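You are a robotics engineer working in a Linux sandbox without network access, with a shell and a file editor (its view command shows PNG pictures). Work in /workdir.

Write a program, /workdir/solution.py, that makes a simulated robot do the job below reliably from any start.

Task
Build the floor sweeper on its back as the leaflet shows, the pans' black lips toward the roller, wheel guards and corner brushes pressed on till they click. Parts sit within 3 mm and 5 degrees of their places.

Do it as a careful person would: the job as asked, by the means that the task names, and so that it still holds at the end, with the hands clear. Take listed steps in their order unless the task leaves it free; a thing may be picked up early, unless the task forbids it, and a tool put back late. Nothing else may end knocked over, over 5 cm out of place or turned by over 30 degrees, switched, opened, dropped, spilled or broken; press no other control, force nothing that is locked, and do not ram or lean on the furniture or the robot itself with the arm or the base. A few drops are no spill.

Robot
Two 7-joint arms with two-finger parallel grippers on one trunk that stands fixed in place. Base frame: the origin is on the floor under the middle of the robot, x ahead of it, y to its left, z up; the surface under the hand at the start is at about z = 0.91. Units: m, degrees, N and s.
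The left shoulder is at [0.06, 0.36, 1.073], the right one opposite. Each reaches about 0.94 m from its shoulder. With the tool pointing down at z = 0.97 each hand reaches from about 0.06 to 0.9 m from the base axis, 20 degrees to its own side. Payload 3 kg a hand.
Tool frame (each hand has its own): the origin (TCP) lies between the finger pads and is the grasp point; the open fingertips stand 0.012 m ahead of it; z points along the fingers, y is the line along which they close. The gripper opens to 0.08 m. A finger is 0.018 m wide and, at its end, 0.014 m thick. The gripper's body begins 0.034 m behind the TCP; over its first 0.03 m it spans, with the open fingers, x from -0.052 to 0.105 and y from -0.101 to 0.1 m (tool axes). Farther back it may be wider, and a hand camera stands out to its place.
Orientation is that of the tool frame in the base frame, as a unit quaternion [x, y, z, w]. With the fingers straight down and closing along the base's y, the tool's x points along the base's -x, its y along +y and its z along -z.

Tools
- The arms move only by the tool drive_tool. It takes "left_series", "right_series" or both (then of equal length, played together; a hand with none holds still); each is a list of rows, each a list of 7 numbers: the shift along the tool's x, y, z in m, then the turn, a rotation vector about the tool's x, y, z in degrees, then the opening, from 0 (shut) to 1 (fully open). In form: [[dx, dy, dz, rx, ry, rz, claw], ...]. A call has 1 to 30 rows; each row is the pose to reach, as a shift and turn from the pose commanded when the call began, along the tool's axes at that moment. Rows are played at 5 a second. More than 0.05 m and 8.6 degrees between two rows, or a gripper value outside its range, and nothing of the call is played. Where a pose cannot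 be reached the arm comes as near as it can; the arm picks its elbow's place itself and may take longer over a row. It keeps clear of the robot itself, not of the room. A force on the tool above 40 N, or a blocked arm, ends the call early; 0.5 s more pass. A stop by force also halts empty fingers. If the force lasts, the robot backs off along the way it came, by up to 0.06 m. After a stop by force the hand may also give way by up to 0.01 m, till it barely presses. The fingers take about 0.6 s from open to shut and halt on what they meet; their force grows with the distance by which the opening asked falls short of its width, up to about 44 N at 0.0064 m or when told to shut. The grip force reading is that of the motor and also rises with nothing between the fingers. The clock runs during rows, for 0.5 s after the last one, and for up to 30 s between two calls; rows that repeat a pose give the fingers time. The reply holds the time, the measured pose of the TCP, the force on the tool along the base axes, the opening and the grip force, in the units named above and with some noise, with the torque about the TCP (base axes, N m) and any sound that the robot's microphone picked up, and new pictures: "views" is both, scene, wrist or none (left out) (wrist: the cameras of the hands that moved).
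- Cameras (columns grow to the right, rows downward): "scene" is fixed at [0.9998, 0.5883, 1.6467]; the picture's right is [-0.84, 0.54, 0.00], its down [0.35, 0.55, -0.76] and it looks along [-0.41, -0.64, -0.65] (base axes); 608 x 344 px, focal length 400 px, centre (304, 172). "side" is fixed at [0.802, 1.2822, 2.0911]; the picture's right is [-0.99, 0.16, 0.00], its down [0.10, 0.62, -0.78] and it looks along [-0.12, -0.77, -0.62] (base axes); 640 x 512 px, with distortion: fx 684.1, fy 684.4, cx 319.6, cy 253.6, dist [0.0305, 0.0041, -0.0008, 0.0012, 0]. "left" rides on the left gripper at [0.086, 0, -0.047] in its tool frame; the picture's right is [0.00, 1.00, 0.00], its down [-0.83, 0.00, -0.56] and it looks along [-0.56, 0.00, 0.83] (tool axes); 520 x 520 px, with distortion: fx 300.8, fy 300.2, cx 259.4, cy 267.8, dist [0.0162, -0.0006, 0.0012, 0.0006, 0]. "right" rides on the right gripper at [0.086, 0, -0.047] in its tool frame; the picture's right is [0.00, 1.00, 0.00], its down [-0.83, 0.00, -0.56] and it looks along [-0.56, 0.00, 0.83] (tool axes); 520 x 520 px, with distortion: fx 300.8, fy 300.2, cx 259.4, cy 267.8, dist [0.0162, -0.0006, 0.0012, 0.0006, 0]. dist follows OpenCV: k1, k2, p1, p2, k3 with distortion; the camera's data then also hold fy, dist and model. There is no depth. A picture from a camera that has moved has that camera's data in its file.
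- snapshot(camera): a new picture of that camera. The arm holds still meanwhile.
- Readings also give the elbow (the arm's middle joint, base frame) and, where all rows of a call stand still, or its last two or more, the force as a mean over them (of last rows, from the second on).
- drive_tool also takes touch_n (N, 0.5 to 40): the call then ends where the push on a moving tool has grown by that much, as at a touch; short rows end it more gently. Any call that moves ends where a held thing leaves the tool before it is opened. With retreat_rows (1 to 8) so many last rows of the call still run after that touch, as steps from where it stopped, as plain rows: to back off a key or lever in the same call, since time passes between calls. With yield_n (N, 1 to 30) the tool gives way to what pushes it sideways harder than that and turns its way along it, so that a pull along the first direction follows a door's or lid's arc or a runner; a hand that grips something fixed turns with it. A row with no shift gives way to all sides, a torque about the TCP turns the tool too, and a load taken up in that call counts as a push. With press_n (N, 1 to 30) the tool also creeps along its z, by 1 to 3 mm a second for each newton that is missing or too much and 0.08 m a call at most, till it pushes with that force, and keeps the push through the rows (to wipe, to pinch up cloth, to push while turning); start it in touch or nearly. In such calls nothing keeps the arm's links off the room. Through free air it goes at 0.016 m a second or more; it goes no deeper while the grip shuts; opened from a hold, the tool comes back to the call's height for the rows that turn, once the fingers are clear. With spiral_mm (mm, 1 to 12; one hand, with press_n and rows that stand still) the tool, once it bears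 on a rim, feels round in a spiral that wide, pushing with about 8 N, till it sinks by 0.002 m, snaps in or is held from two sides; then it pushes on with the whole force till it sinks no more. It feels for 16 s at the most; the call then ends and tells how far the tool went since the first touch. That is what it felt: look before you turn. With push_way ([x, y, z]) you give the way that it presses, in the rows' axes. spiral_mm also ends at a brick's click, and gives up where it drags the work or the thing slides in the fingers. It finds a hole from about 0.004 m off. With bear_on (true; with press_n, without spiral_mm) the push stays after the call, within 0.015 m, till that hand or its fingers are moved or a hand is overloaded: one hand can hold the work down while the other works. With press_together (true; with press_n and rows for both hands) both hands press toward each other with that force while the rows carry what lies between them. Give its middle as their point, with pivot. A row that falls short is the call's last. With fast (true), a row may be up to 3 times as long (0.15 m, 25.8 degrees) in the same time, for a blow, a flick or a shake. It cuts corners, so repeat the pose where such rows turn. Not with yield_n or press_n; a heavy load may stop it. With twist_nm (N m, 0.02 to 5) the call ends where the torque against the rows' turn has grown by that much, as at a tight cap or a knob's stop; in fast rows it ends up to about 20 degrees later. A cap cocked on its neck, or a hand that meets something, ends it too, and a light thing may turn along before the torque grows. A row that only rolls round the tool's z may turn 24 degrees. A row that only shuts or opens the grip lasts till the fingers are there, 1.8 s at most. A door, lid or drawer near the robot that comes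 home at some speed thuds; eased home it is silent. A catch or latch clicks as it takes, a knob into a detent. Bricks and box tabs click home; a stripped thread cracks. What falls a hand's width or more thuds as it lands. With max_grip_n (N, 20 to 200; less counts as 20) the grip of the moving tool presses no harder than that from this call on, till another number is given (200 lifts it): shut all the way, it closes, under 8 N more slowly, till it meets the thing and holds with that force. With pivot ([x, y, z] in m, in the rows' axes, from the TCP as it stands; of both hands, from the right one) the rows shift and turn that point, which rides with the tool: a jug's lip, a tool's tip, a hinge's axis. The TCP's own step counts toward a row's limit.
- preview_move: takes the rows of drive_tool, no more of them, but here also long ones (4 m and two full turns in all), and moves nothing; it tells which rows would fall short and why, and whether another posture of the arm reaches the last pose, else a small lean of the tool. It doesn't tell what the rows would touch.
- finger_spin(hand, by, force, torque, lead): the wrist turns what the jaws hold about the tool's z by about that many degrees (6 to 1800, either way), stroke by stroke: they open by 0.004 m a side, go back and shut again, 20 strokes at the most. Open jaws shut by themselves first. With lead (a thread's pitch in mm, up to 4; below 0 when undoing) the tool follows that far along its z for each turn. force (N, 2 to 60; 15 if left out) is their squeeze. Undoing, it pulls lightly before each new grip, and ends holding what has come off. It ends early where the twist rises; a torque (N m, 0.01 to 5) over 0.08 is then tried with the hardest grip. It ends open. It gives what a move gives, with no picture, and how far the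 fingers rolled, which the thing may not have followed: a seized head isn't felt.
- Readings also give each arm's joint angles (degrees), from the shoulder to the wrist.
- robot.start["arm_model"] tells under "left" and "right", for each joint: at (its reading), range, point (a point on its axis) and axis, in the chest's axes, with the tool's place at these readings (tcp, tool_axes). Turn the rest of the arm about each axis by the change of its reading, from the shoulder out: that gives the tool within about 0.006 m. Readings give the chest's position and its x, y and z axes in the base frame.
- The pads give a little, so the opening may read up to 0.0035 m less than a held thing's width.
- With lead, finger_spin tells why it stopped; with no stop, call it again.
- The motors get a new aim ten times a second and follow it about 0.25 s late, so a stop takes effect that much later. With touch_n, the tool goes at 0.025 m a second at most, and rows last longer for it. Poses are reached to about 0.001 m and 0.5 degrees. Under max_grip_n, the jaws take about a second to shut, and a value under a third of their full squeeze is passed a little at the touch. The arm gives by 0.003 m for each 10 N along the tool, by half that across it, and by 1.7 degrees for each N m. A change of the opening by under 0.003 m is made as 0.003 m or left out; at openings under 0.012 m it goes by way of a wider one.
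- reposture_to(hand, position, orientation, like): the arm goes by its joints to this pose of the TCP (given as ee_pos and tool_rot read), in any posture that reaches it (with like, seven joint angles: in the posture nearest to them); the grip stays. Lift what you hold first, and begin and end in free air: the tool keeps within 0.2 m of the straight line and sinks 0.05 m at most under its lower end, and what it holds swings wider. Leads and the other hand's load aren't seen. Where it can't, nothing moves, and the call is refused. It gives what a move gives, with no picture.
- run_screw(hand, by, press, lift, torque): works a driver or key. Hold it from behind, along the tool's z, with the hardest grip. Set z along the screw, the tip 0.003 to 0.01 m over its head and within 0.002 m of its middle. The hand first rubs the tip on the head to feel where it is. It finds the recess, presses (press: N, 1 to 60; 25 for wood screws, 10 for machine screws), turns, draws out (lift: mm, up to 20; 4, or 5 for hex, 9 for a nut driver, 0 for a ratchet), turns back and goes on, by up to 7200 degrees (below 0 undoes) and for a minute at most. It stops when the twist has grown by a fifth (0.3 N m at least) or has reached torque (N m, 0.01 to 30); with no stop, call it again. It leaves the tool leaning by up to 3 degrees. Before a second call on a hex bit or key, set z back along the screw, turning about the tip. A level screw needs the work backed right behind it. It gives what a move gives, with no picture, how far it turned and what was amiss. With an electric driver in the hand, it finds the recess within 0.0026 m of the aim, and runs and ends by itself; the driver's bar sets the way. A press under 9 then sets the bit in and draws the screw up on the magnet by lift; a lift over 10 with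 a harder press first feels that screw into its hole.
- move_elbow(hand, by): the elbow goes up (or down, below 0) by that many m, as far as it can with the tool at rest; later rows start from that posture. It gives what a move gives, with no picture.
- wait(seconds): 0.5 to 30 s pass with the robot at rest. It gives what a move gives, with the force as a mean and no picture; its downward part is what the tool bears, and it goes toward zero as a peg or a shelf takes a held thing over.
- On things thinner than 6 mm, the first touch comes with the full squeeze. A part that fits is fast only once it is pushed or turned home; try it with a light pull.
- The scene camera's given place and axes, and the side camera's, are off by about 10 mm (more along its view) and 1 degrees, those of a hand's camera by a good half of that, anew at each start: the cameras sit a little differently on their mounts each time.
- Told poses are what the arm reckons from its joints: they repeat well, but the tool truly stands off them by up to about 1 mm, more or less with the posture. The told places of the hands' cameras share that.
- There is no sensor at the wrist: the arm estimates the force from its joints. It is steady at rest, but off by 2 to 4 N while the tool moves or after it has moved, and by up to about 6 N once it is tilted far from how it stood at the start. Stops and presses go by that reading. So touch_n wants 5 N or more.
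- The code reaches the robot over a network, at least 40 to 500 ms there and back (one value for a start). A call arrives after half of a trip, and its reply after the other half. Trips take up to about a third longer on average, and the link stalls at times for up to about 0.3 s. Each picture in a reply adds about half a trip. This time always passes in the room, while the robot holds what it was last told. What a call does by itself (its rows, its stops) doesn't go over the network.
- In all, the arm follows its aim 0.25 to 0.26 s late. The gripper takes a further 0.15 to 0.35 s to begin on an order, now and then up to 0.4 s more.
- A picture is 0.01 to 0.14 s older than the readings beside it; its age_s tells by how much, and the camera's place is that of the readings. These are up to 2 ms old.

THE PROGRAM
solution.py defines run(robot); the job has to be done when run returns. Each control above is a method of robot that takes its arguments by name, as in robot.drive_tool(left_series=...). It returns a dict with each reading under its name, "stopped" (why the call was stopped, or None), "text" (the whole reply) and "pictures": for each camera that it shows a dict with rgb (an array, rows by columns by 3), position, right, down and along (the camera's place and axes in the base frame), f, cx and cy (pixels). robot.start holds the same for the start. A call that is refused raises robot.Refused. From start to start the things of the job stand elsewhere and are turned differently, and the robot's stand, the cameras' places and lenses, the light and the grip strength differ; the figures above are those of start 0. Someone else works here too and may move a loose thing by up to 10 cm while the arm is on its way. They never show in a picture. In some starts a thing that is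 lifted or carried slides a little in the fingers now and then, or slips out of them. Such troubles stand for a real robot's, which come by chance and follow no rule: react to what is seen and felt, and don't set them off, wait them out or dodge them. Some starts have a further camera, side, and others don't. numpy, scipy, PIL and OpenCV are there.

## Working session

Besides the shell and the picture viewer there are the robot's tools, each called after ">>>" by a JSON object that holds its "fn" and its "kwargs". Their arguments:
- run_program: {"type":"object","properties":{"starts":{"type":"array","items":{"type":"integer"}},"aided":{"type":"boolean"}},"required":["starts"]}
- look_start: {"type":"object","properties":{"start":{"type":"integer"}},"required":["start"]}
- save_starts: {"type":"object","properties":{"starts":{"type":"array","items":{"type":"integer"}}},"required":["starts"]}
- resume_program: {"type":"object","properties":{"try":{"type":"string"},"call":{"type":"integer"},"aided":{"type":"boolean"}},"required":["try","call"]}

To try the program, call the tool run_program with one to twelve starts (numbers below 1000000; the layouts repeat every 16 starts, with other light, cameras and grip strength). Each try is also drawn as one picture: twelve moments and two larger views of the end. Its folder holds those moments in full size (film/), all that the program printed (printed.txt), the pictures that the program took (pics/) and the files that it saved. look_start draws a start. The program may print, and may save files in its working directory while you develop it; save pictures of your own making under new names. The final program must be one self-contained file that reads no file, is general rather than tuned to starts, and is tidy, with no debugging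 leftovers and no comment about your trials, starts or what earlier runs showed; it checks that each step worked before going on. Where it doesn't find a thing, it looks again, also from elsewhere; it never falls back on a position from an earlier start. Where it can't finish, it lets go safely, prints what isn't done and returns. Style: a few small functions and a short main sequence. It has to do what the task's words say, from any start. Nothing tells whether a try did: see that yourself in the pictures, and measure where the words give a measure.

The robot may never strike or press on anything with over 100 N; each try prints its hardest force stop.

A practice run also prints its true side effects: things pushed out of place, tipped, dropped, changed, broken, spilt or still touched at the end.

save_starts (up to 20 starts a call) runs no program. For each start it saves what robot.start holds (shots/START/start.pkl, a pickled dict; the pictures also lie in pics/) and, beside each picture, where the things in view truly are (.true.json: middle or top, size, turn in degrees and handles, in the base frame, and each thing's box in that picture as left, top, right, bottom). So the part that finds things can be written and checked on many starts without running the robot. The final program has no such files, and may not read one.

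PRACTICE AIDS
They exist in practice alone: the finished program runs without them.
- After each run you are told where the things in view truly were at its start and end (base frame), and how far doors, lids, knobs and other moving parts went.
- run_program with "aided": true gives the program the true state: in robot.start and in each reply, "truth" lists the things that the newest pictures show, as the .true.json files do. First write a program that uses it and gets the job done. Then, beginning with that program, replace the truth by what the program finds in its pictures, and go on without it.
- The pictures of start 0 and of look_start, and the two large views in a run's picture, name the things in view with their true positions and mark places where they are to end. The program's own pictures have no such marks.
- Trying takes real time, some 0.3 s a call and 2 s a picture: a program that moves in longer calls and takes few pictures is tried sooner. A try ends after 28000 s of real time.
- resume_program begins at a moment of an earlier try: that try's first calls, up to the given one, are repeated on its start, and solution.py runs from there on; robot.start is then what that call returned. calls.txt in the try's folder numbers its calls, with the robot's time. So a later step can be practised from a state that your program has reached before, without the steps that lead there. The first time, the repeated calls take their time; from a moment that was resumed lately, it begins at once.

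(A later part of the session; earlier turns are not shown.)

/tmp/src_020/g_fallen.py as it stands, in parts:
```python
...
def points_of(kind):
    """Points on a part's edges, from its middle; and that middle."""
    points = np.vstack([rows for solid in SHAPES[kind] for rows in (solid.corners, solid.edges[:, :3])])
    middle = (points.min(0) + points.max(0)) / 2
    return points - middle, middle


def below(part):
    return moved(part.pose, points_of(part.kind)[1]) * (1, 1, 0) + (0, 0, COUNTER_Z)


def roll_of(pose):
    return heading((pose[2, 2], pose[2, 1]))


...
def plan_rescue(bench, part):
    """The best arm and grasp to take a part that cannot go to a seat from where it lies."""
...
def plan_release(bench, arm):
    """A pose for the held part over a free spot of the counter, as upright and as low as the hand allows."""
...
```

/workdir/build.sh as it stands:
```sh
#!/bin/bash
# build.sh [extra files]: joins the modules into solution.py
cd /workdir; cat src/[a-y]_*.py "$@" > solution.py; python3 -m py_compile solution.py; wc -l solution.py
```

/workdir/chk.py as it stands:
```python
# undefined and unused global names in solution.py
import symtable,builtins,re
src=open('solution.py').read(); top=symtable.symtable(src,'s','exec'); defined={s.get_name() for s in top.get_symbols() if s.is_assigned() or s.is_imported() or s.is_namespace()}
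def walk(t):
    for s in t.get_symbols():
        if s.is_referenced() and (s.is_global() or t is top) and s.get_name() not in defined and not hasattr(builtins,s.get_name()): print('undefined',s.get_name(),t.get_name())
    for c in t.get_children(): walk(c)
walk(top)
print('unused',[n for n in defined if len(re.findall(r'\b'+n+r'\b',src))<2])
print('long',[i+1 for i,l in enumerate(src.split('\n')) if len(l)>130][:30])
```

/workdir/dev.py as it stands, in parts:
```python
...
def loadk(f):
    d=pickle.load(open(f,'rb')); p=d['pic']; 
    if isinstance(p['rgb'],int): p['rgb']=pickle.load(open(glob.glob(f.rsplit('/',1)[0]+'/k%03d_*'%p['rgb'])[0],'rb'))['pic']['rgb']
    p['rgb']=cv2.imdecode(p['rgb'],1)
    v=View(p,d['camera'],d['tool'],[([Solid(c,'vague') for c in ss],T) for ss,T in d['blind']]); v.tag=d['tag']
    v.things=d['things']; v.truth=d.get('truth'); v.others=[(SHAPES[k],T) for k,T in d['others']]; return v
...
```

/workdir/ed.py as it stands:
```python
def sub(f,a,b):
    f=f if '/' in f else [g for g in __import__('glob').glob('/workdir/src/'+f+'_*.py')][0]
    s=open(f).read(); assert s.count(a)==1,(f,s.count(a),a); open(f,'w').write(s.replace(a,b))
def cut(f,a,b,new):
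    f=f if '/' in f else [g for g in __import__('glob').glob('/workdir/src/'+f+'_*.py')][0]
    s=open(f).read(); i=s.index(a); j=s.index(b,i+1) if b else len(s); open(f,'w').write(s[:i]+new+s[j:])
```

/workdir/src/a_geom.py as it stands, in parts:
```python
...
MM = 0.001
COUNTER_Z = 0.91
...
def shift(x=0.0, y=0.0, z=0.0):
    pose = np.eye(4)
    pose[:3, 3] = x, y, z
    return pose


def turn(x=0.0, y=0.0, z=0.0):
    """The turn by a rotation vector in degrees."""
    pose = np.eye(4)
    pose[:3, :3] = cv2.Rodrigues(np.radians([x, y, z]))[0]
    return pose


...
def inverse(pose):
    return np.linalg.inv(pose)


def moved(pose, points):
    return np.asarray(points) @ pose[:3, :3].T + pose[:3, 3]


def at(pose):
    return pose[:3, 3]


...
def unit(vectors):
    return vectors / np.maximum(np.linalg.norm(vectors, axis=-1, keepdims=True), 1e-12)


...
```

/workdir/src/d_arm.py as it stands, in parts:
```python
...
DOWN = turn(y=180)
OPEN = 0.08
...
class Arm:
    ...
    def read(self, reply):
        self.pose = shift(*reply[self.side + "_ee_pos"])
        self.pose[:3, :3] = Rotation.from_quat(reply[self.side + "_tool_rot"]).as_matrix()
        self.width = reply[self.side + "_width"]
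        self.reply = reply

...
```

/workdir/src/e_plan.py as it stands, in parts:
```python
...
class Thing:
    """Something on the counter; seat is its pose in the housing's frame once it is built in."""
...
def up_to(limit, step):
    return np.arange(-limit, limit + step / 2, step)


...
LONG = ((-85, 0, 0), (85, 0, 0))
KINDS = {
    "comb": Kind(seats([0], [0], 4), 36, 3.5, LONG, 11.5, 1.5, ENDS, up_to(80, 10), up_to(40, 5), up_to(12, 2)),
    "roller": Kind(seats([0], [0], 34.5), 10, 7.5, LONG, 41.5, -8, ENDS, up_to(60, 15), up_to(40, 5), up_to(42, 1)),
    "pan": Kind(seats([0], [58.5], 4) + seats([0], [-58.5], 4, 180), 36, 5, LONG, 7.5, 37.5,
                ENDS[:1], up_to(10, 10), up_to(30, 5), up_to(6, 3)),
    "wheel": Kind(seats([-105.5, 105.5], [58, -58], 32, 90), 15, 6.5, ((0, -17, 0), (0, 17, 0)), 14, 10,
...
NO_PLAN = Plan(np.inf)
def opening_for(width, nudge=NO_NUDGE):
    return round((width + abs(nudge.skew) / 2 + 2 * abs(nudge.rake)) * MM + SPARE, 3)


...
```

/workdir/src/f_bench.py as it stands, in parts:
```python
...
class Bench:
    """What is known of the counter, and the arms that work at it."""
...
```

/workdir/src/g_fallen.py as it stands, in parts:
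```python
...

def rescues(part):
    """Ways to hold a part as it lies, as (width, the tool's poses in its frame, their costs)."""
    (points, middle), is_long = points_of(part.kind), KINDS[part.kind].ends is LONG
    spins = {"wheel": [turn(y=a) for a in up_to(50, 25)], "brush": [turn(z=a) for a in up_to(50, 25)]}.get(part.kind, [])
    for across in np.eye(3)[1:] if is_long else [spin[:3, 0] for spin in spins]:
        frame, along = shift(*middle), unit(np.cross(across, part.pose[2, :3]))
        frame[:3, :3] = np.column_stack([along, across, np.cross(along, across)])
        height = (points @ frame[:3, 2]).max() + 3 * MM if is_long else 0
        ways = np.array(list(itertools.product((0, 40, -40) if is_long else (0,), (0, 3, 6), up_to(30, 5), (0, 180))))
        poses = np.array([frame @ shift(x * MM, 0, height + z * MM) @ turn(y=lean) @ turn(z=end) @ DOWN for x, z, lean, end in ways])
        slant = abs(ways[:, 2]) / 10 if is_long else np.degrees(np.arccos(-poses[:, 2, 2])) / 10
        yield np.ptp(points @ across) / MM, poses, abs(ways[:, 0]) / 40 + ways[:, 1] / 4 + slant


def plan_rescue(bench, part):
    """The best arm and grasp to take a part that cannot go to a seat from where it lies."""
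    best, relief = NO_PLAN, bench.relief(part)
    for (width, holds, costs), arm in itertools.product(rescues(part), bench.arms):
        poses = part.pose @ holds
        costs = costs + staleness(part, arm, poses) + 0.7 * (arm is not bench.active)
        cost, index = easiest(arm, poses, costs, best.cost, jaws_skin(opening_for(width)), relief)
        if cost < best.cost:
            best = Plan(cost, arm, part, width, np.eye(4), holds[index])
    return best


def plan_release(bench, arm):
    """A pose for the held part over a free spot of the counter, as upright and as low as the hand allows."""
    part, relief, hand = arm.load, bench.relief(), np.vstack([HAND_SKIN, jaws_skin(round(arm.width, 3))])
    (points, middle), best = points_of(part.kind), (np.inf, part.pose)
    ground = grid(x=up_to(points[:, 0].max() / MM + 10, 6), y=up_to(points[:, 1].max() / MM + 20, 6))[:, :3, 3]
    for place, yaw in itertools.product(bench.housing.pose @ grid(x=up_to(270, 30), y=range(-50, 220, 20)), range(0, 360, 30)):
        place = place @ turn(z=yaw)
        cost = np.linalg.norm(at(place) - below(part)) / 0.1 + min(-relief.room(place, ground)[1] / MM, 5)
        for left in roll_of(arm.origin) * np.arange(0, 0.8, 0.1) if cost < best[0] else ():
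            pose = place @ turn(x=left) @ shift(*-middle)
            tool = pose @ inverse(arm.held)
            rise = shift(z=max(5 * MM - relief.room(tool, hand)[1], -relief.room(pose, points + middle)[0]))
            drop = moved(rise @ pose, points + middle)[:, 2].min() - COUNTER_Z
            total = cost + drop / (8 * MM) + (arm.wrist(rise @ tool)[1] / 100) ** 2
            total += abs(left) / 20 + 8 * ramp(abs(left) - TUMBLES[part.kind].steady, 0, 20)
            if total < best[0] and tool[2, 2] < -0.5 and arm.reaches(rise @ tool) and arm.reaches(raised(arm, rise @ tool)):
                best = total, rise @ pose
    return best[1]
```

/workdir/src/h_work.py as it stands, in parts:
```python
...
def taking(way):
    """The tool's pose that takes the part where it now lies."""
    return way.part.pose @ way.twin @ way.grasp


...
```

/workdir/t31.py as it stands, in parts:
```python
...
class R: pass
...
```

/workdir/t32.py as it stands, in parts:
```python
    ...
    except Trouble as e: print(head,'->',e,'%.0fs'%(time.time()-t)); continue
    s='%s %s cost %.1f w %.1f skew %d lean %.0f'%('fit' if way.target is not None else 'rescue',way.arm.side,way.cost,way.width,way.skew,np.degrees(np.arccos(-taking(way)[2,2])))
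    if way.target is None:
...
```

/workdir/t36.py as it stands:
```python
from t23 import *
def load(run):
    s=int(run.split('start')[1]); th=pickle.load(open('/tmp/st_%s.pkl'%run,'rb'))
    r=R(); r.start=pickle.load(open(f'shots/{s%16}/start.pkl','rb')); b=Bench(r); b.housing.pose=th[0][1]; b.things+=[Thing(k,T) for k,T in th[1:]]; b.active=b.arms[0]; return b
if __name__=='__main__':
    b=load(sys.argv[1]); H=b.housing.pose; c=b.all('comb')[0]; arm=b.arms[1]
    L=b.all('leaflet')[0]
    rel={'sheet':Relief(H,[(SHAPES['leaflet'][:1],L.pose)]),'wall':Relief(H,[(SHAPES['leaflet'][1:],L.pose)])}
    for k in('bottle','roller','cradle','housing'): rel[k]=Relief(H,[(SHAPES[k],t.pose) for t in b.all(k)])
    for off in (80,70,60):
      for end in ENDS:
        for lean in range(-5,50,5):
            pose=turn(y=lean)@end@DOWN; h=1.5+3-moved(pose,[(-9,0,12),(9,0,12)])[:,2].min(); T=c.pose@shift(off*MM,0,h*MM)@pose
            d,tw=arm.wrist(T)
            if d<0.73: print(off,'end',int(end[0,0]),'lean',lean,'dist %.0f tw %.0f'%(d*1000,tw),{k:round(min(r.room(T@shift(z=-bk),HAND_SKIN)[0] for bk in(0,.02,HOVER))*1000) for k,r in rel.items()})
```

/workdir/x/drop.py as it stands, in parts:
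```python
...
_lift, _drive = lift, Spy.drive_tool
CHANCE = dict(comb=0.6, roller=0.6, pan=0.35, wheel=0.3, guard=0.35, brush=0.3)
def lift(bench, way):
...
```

```bash
cd /workdir && export OMP_NUM_THREADS=1 && python3 - <<'E'
from ed import *
cut('g','def rescues(part):','def plan_rescue','''def closings(part):
    """Directions in a fallen part's frame along which the fingers may close on it, and their costs."""
    if KINDS[part.kind].ends is LONG:
        return [(across, 0) for across in np.eye(3)[1:]]
    axis = np.eye(3)[1 if part.kind == "wheel" else 2]
    return ([(turn(*axis * a)[:3, 0], abs(a) / 25) for a in up_to(50, 25)]
            + [(turn(z=a)[:3, 0] @ part.pose[:3, :3], 3) for a in range(0, 180, 30)])


def rescues(part):
    """Ways to hold a part as it lies, as (width, the tool's poses in its frame, their costs)."""
    (points, middle), is_long = points_of(part.kind), KINDS[part.kind].ends is LONG
    ways = np.array(list(itertools.product((0, 40, -40) if is_long else (0,), (0, 3, 6), up_to(30, 5), (0, 180))))
    for across, cost in closings(part):
        frame, along, width = shift(*middle), unit(np.cross(across, part.pose[2, :3])), np.ptp(points @ across) / MM
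        frame[:3, :3] = np.column_stack([along, across, np.cross(along, across)])
        height = (points @ frame[:3, 2]).max() + 3 * MM if is_long else 0
        poses = np.array([frame @ shift(x * MM, 0, height + z * MM) @ turn(y=lean) @ turn(z=end) @ DOWN
                          for x, z, lean, end in ways])
        slant = abs(ways[:, 2]) if is_long else np.degrees(np.arccos(np.clip(-poses[:, 2, 2], -1, 1)))
        if opening_for(width) <= OPEN:
            yield width, poses, cost + abs(ways[:, 0]) / 40 + ways[:, 1] / 4 + slant / 10


''')
sub('g','''(points, middle), best = points_of(part.kind), (np.inf, part.pose)
''','''(points, middle), best = points_of(part.kind), (np.inf, arm.origin)
    rolls = [roll for roll in up_to(100, 10) if abs(roll) <= 0.8 * abs(roll_of(arm.origin))]
''')
sub('g','for left in roll_of(arm.origin) * np.arange(0, 0.8, 0.1) if cost < best[0] else ():','for left in rolls if cost < best[0] else ():')
E
sed -i 's/way.skew/way.nudge.skew/' t32.py
cat > t40.py <<'E'
from t36 import *
# brush cases from the saved fallen views of run 020
for run,k in [('020_start74',230),('020_start74',272),('020_start67',244),('020_start67',272),('020_start69',429),('020_start71',327),('020_start71',341),('020_start77',222),('020_start77',250),('020_start77',286)]:
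    try: v=loadk(kf(run,k))
    except Exception as e: print(run,k,'?'); continue
    if not v.tag.startswith('fallen_brush'): print(run,k,v.tag); continue
    s=int(run.split('start')[1]); r=R(); r.start=pickle.load(open(f'shots/{s%16}/start.pkl','rb')); b=Bench(r)
    raw=pickle.load(open(kf(run,k),'rb')); th=raw['others']; b.housing.pose=th[0][1]; b.things+=[Thing(kk,T) for kk,T in th[1:]]; b.active=b.arms[0]
    part=Thing('brush',v.things[0][1],fell=True); b.things.append(part); t=time.time(); H=b.housing.pose
    way=plan_rescue(b,part); head='%s %d %s r%.0f'%(run,k,(moved(inverse(H),below(part))*1000).round()[:2],roll_of(part.pose))
    if way is NO_PLAN: print(head,'none'); continue
    arm=way.arm; arm.load,arm.span,arm.origin,arm.held=part,way.width,part.pose,inverse(way.grasp); arm.width=way.width*MM
    R_=plan_release(b,arm); tool=R_@inverse(arm.held)
    print(head,arm.side,'cost %.1f w %.0f lean %.0f | release at %s roll %.0f drop %.0f lean %.0f %.0fs'%(way.cost,way.width,np.degrees(np.arccos(-taking(way)[2,2])),(moved(inverse(H),at(R_))*1000).round(),roll_of(R_),(moved(R_,sum(points_of('brush')))[:,2].min()-COUNTER_Z)*1000,np.degrees(np.arccos(-tool[2,2])),time.time()-t),flush=True)
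E
(timeout 560 python3 t40.py > /tmp/o1 & timeout 560 python3 t32.py wheel > /tmp/o2; wait); cat /tmp/o1 /tmp/o2
```

```text
020_start74 230 [252. -69.] r179 left cost 18.1 w 36 lean 15 | release at [252. -69.  24.] roll 179 drop 1 lean 15 44s
020_start74 272 [282. -67.] r179 left cost 17.8 w 36 lean 20 | release at [282. -67.  24.] roll 179 drop 1 lean 20 44s
020_start67 244 [-56. 178.] r83 right cost 11.9 w 36 lean 10 | release at [-30. 202.  14.] roll 40 drop 4 lean 52 22s
020_start67 272 [-34. 114.] r179 left cost 23.2 w 36 lean 2 | release at [-35. 113.  26.] roll 179 drop 2 lean 2 35s
020_start69 429 [37. 31.] r95 left cost 13.1 w 34 lean 30 | release at [180. -36.  48.] roll 30 drop 42 lean 52 22s
020_start71 327 [121. 166.] r84 left cost 7.7 w 36 lean 10 | release at [150. 146.  52.] roll 20 drop 48 lean 54 19s
020_start71 341 [151. 118.] r76 left cost 11.1 w 29 lean 0 | release at [180.  -6.  56.] roll 20 drop 53 lean 57 18s
020_start77 222 [ 28. 145.] r180 right cost 18.9 w 36 lean 30 | release at [ 40. 156.  56.] roll 100 drop 36 lean 50 27s
020_start77 250 [ 66. 203.] r178 right cost 19.3 w 36 lean 30 | release at [131. 190.  60.] roll -100 drop 40 lean 55 25s
020_start77 286 [ 22. 117.] r75 left cost 13.3 w 29 lean 15 | release at [-57. 189.  56.] roll 20 drop 54 lean 59 13s
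brush 48 k333 at [105 115  44] r0 p-0 -> fit right cost 1.5 w 35.0 skew 0 lean 0 1s
brush 52 k322 at [ 63 156  12] r-0 p-0 -> fit left cost 0.5 w 35.0 skew 0 lean 0 2s
brush 52 k339 at [192  90  15] r70 p-0 -> rescue left cost 8.6 w 36.6 skew 0 lean 30 | release at [270  90  33] roll 10 drop 20 lean 37 9s 9s
brush 55 k229 at [ -9 114  20] r155 p2 -> rescue left cost 16.3 w 36.0 skew 0 lean 2 | release at [180 110  23] roll 100 drop 4 lean 55 43s 44s
brush 56 k305 at [104 115  44] r-0 p0 -> fit left cost 0.4 w 35.0 skew 0 lean 0 1s
brush 60 k273 at [168 127  16] r84 p2 -> rescue left cost 7.0 w 36.0 skew 0 lean 30 | release at [180 150  25] roll 20 drop 9 lean 34 10s 10s
brush 60 k289 at [-60  40  51] r0 p0 -> fit left cost 0.4 w 35.0 skew 0 lean 0 0s
brush 61 k363 at [-52 155  15] r77 p-1 -> rescue right cost 7.5 w 36.0 skew 0 lean 20 | release at [-60 210  20] roll 10 drop 7 lean 46 8s 8s
brush 61 k431 at [-19 -32  56] r23 p0 -> fit left cost 0.8 w 35.0 skew 0 lean 23 0s
guard 48 k271 at [171 -59   6] r-0 p-0 -> fit left cost 1.6 w 32.5 skew 0 lean 0 0s
guard 56 k250 at [184  -1   7] r0 p0 -> fit left cost 1.4 w 32.5 skew 0 lean 0 0s
guard 60 k243 at [167  -7   7] r0 p-0 -> fit left cost 1.5 w 32.5 skew 0 lean 0 0s
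guard 61 k280 at [153  -6  10] r0 p6 -> fit right cost 2.2 w 32.5 skew 0 lean 6 0s
wheel 48 k174 at [247   1  19] r60 p9 -> rescue left cost 7.8 w 48.0 skew 0 lean 11 | release at [210  70  25] roll 0 drop 2 lean 55 3s 4s
wheel 51 k137 at [105  59  32] r-0 p-0 -> fit left cost 0.5 w 14.0 skew 0 lean 0 0s
wheel 52 k84 at [-62  61  63] r-0 p0 -> fit left cost 0.4 w 14.0 skew 0 lean 0 0s
wheel 52 k248 at [318  56  18] r71 p-6 -> rescue right cost 6.8 w 48.0 skew 0 lean 30 | release at [270  30  39] roll 0 drop 14 lean 41 19s 20s
wheel 54 k120 at [271 113  24] r-0 p0 -> fit left cost 0.5 w 14.0 skew 0 lean 0 0s
wheel 55 k103 at [333 -25  30] r-0 p0 -> fit left cost 0.5 w 14.0 skew 0 lean 0 0s
wheel 60 k77 at [166  61  22] r61 p0 -> rescue left cost 7.9 w 48.8 skew 0 lean 30 | release at [270 110  42] roll -0 drop 18 lean 42 7s 8s
wheel 60 k106 at [105  59  31] r-0 p-0 -> fit left cost 0.5 w 14.0 skew 0 lean 0 0s
wheel 61 k189 at [146 129  18] r48 p0 -> rescue left cost 3.3 w 48.0 skew 0 lean 20 | release at [180 130  25] roll -0 drop 0 lean 28 2s 3s
```

```bash
cd /workdir && export OMP_NUM_THREADS=1 && python3 - <<'E'
from ed import *
sub('g','''        slant = abs(ways[:, 2]) if is_long else np.degrees(np.arccos(np.clip(-poses[:, 2, 2], -1, 1)))
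        if opening_for(width) <= OPEN:
            yield width, poses, cost + abs(ways[:, 0]) / 40 + ways[:, 1] / 4 + slant / 10
''','''        slant = abs(ways[:, 2]) / 10 if is_long else np.degrees(np.arccos(np.clip(-poses[:, 2, 2], -1, 1))) / 5
        camera_under = poses[:, 2, 0] < -0.3
        if opening_for(width) <= OPEN:
            yield width, poses, cost + abs(ways[:, 0]) / 40 + ways[:, 1] / 4 + slant + 4 * camera_under
''')
sub('g','''    rolls = [roll for roll in up_to(100, 10) if abs(roll) <= 0.8 * abs(roll_of(arm.origin))]
''','''    rolls = [roll for roll in up_to(100, 10) if abs(roll) < 0.8 * abs(roll_of(arm.origin))] + [roll_of(arm.origin)]
''')
sub('g','''part.pose[:3, :3], 3) for a''','''part.pose[:3, :3], 4) for a''')
E
(timeout 560 python3 t40.py > /tmp/o1 & timeout 560 python3 t32.py wheel pan | grep rescue > /tmp/o2; wait); cat /tmp/o1 /tmp/o2
```

```text
020_start74 230 [252. -69.] r179 left cost 33.8 w 36 lean 30 | release at [220. -44.  21.] roll -100 drop 0 lean 51 35s
020_start74 272 [282. -67.] r179 left cost 33.6 w 36 lean 25 | release at [220. -44.  26.] roll -100 drop 4 lean 56 29s
020_start67 244 [-56. 178.] r83 right cost 21.2 w 36 lean 10 | release at [-30. 202.  14.] roll 40 drop 4 lean 52 18s
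020_start67 272 [-34. 114.] r179 left cost 41.2 w 36 lean 2 | release at [-210.  -50.   22.] roll 179 drop 0 lean 1 30s
020_start69 429 [37. 31.] r95 right cost 22.7 w 34 lean 30 | release at [180. -36.  48.] roll 30 drop 42 lean 52 18s
020_start71 327 [121. 166.] r84 right cost 16.9 w 36 lean 5 | release at [150. 186.  17.] roll 20 drop 13 lean 59 13s
020_start71 341 [151. 118.] r76 left cost 19.7 w 29 lean 5 | release at [210.  14.  55.] roll 20 drop 52 lean 56 22s
020_start77 222 [ 28. 145.] r180 right cost 34.6 w 36 lean 30 | release at [ 30. 161.  21.] roll 100 drop 0 lean 49 31s
020_start77 250 [ 66. 203.] r178 right cost 36.6 w 36 lean 15 | release at [ 90. 190.  27.] roll 178 drop 5 lean 16 34s
020_start77 286 [ 22. 117.] r75 left cost 22.1 w 29 lean 15 | release at [-57. 189.  56.] roll 20 drop 54 lean 59 16s
brush 52 k339 at [192  90  15] r70 p-0 -> rescue left cost 13.7 w 36.0 skew 0 lean 20 | release at [180  90  18] roll -0 drop 6 lean 50 5s 6s
brush 55 k229 at [ -9 114  20] r155 p2 -> rescue left cost 31.8 w 36.0 skew 0 lean 2 | release at [180 110  23] roll 100 drop 4 lean 55 33s 33s
brush 60 k273 at [168 127  16] r84 p2 -> rescue left cost 15.1 w 36.0 skew 0 lean 20 | release at [180 130  20] roll 20 drop 4 lean 44 6s 6s
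brush 61 k363 at [-52 155  15] r77 p-1 -> rescue right cost 12.5 w 36.0 skew 0 lean 30 | release at [-60 210  19] roll 0 drop 8 lean 46 4s 5s
wheel 48 k174 at [247   1  19] r60 p9 -> rescue left cost 13.4 w 48.0 skew 0 lean 11 | release at [210  70  25] roll 0 drop 2 lean 55 2s 2s
wheel 52 k248 at [318  56  18] r71 p-6 -> rescue left cost 12.2 w 48.0 skew 0 lean 25 | release at [-180  -50   35] roll 0 drop 11 lean 50 5s 5s
wheel 60 k77 at [166  61  22] r61 p0 -> rescue right cost 14.1 w 48.0 skew 0 lean 23 | release at [210  90  32] roll 0 drop 8 lean 49 12s 13s
wheel 61 k189 at [146 129  18] r48 p0 -> rescue right cost 7.3 w 48.0 skew 0 lean 20 | release at [ 30 150  24] roll 0 drop 0 lean 28 3s 3s
pan 48 k80 at [-207 -102   23] r-151 p-0 -> rescue left cost 3.3 w 57.1 skew 0 lean 33 | release at [-150  -50   40] roll -150 drop 15 lean 33 33s 33s
```

```bash
cd /workdir && export OMP_NUM_THREADS=1 && python3 - <<'E'
from ed import *
sub('g','total += abs(left) / 20 + 8 *','total += (left / 40) ** 2 + 8 *')
s=open('x/drop.py').read().replace('CHANCE = dict(comb=0.6, roller=0.6, pan=0.35, wheel=0.3, guard=0.35, brush=0.3)','CHANCE = dict(comb=0, roller=0, pan=0, wheel=0, guard=0, brush=0.4)'); open('x/drop.py','w').write(s)
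E
./build.sh x/debug.py x/drop.py && python3 chk.py; timeout 300 python3 t32.py pan comb | cut -c1-200
```

```text
1898 solution.py
undefined self top
undefined pose top
undefined c top
undefined d top
undefined upper top
unused ['time']
long [200, 331, 795, 1270, 1346, 1803, 1804, 1809, 1812, 1822, 1824, 1825, 1828, 1830, 1832, 1834, 1844, 1850, 1882]
pan 48 k80 at [-207 -102   23] r-151 p-0 -> rescue left cost 3.3 w 57.1 skew 0 lean 33 | release at [-150  -50   40] roll -150 drop 15 lean 33 40s 40s
pan 51 k70 at [-2 58 28] r1 p1 -> fit left cost 0.8 w 7.5 skew 0 lean 1 0s
pan 54 k81 at [-10  52  53] r-2 p-12 -> fit left cost 0.8 w 7.5 skew 0 lean 13 0s
pan 57 k62 at [-146   23   46] r1 p16 -> fit left cost 0.9 w 7.5 skew 0 lean 16 0s
pan 61 k103 at [-263   22   23] r0 p-0 -> fit left cost 0.8 w 7.5 skew 0 lean 0 0s
pan 61 k162 at [-251    4   23] r0 p-0 -> fit left cost 1.0 w 7.5 skew 0 lean 0 0s
roller 48 k57 at [-25  39  44] r0 p-15 -> fit left cost 0.8 w 41.5 skew 0 lean 15 0s
roller 54 k42 at [-188   53   40] r-1 p16 -> fit left cost 2.7 w 41.5 skew 0 lean 24 0s
roller 60 k41 at [-154  138   21] r-0 p0 -> fit left cost 1.5 w 41.5 skew 0 lean 0 0s
comb 55 k31 at [-178   62   28] r30 p16 -> fit left cost 6.6 w 11.5 skew 0 lean 27 9s
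comb 56 k30 at [-29   0  29] r-23 p-15 -> fit left cost 5.0 w 11.5 skew 0 lean 24 5s
comb 57 k29 at [-267   53    4] r0 p0 -> fit left cost 18.8 w 11.5 skew 0 lean 21 12s
comb 61 k32 at [-46  37  34] r87 p18 -> rescue left cost 0.3 w 9.0 skew 0 lean 3 | release at [-30 170  68] roll 40 drop 61 lean 52 25s 25s
```

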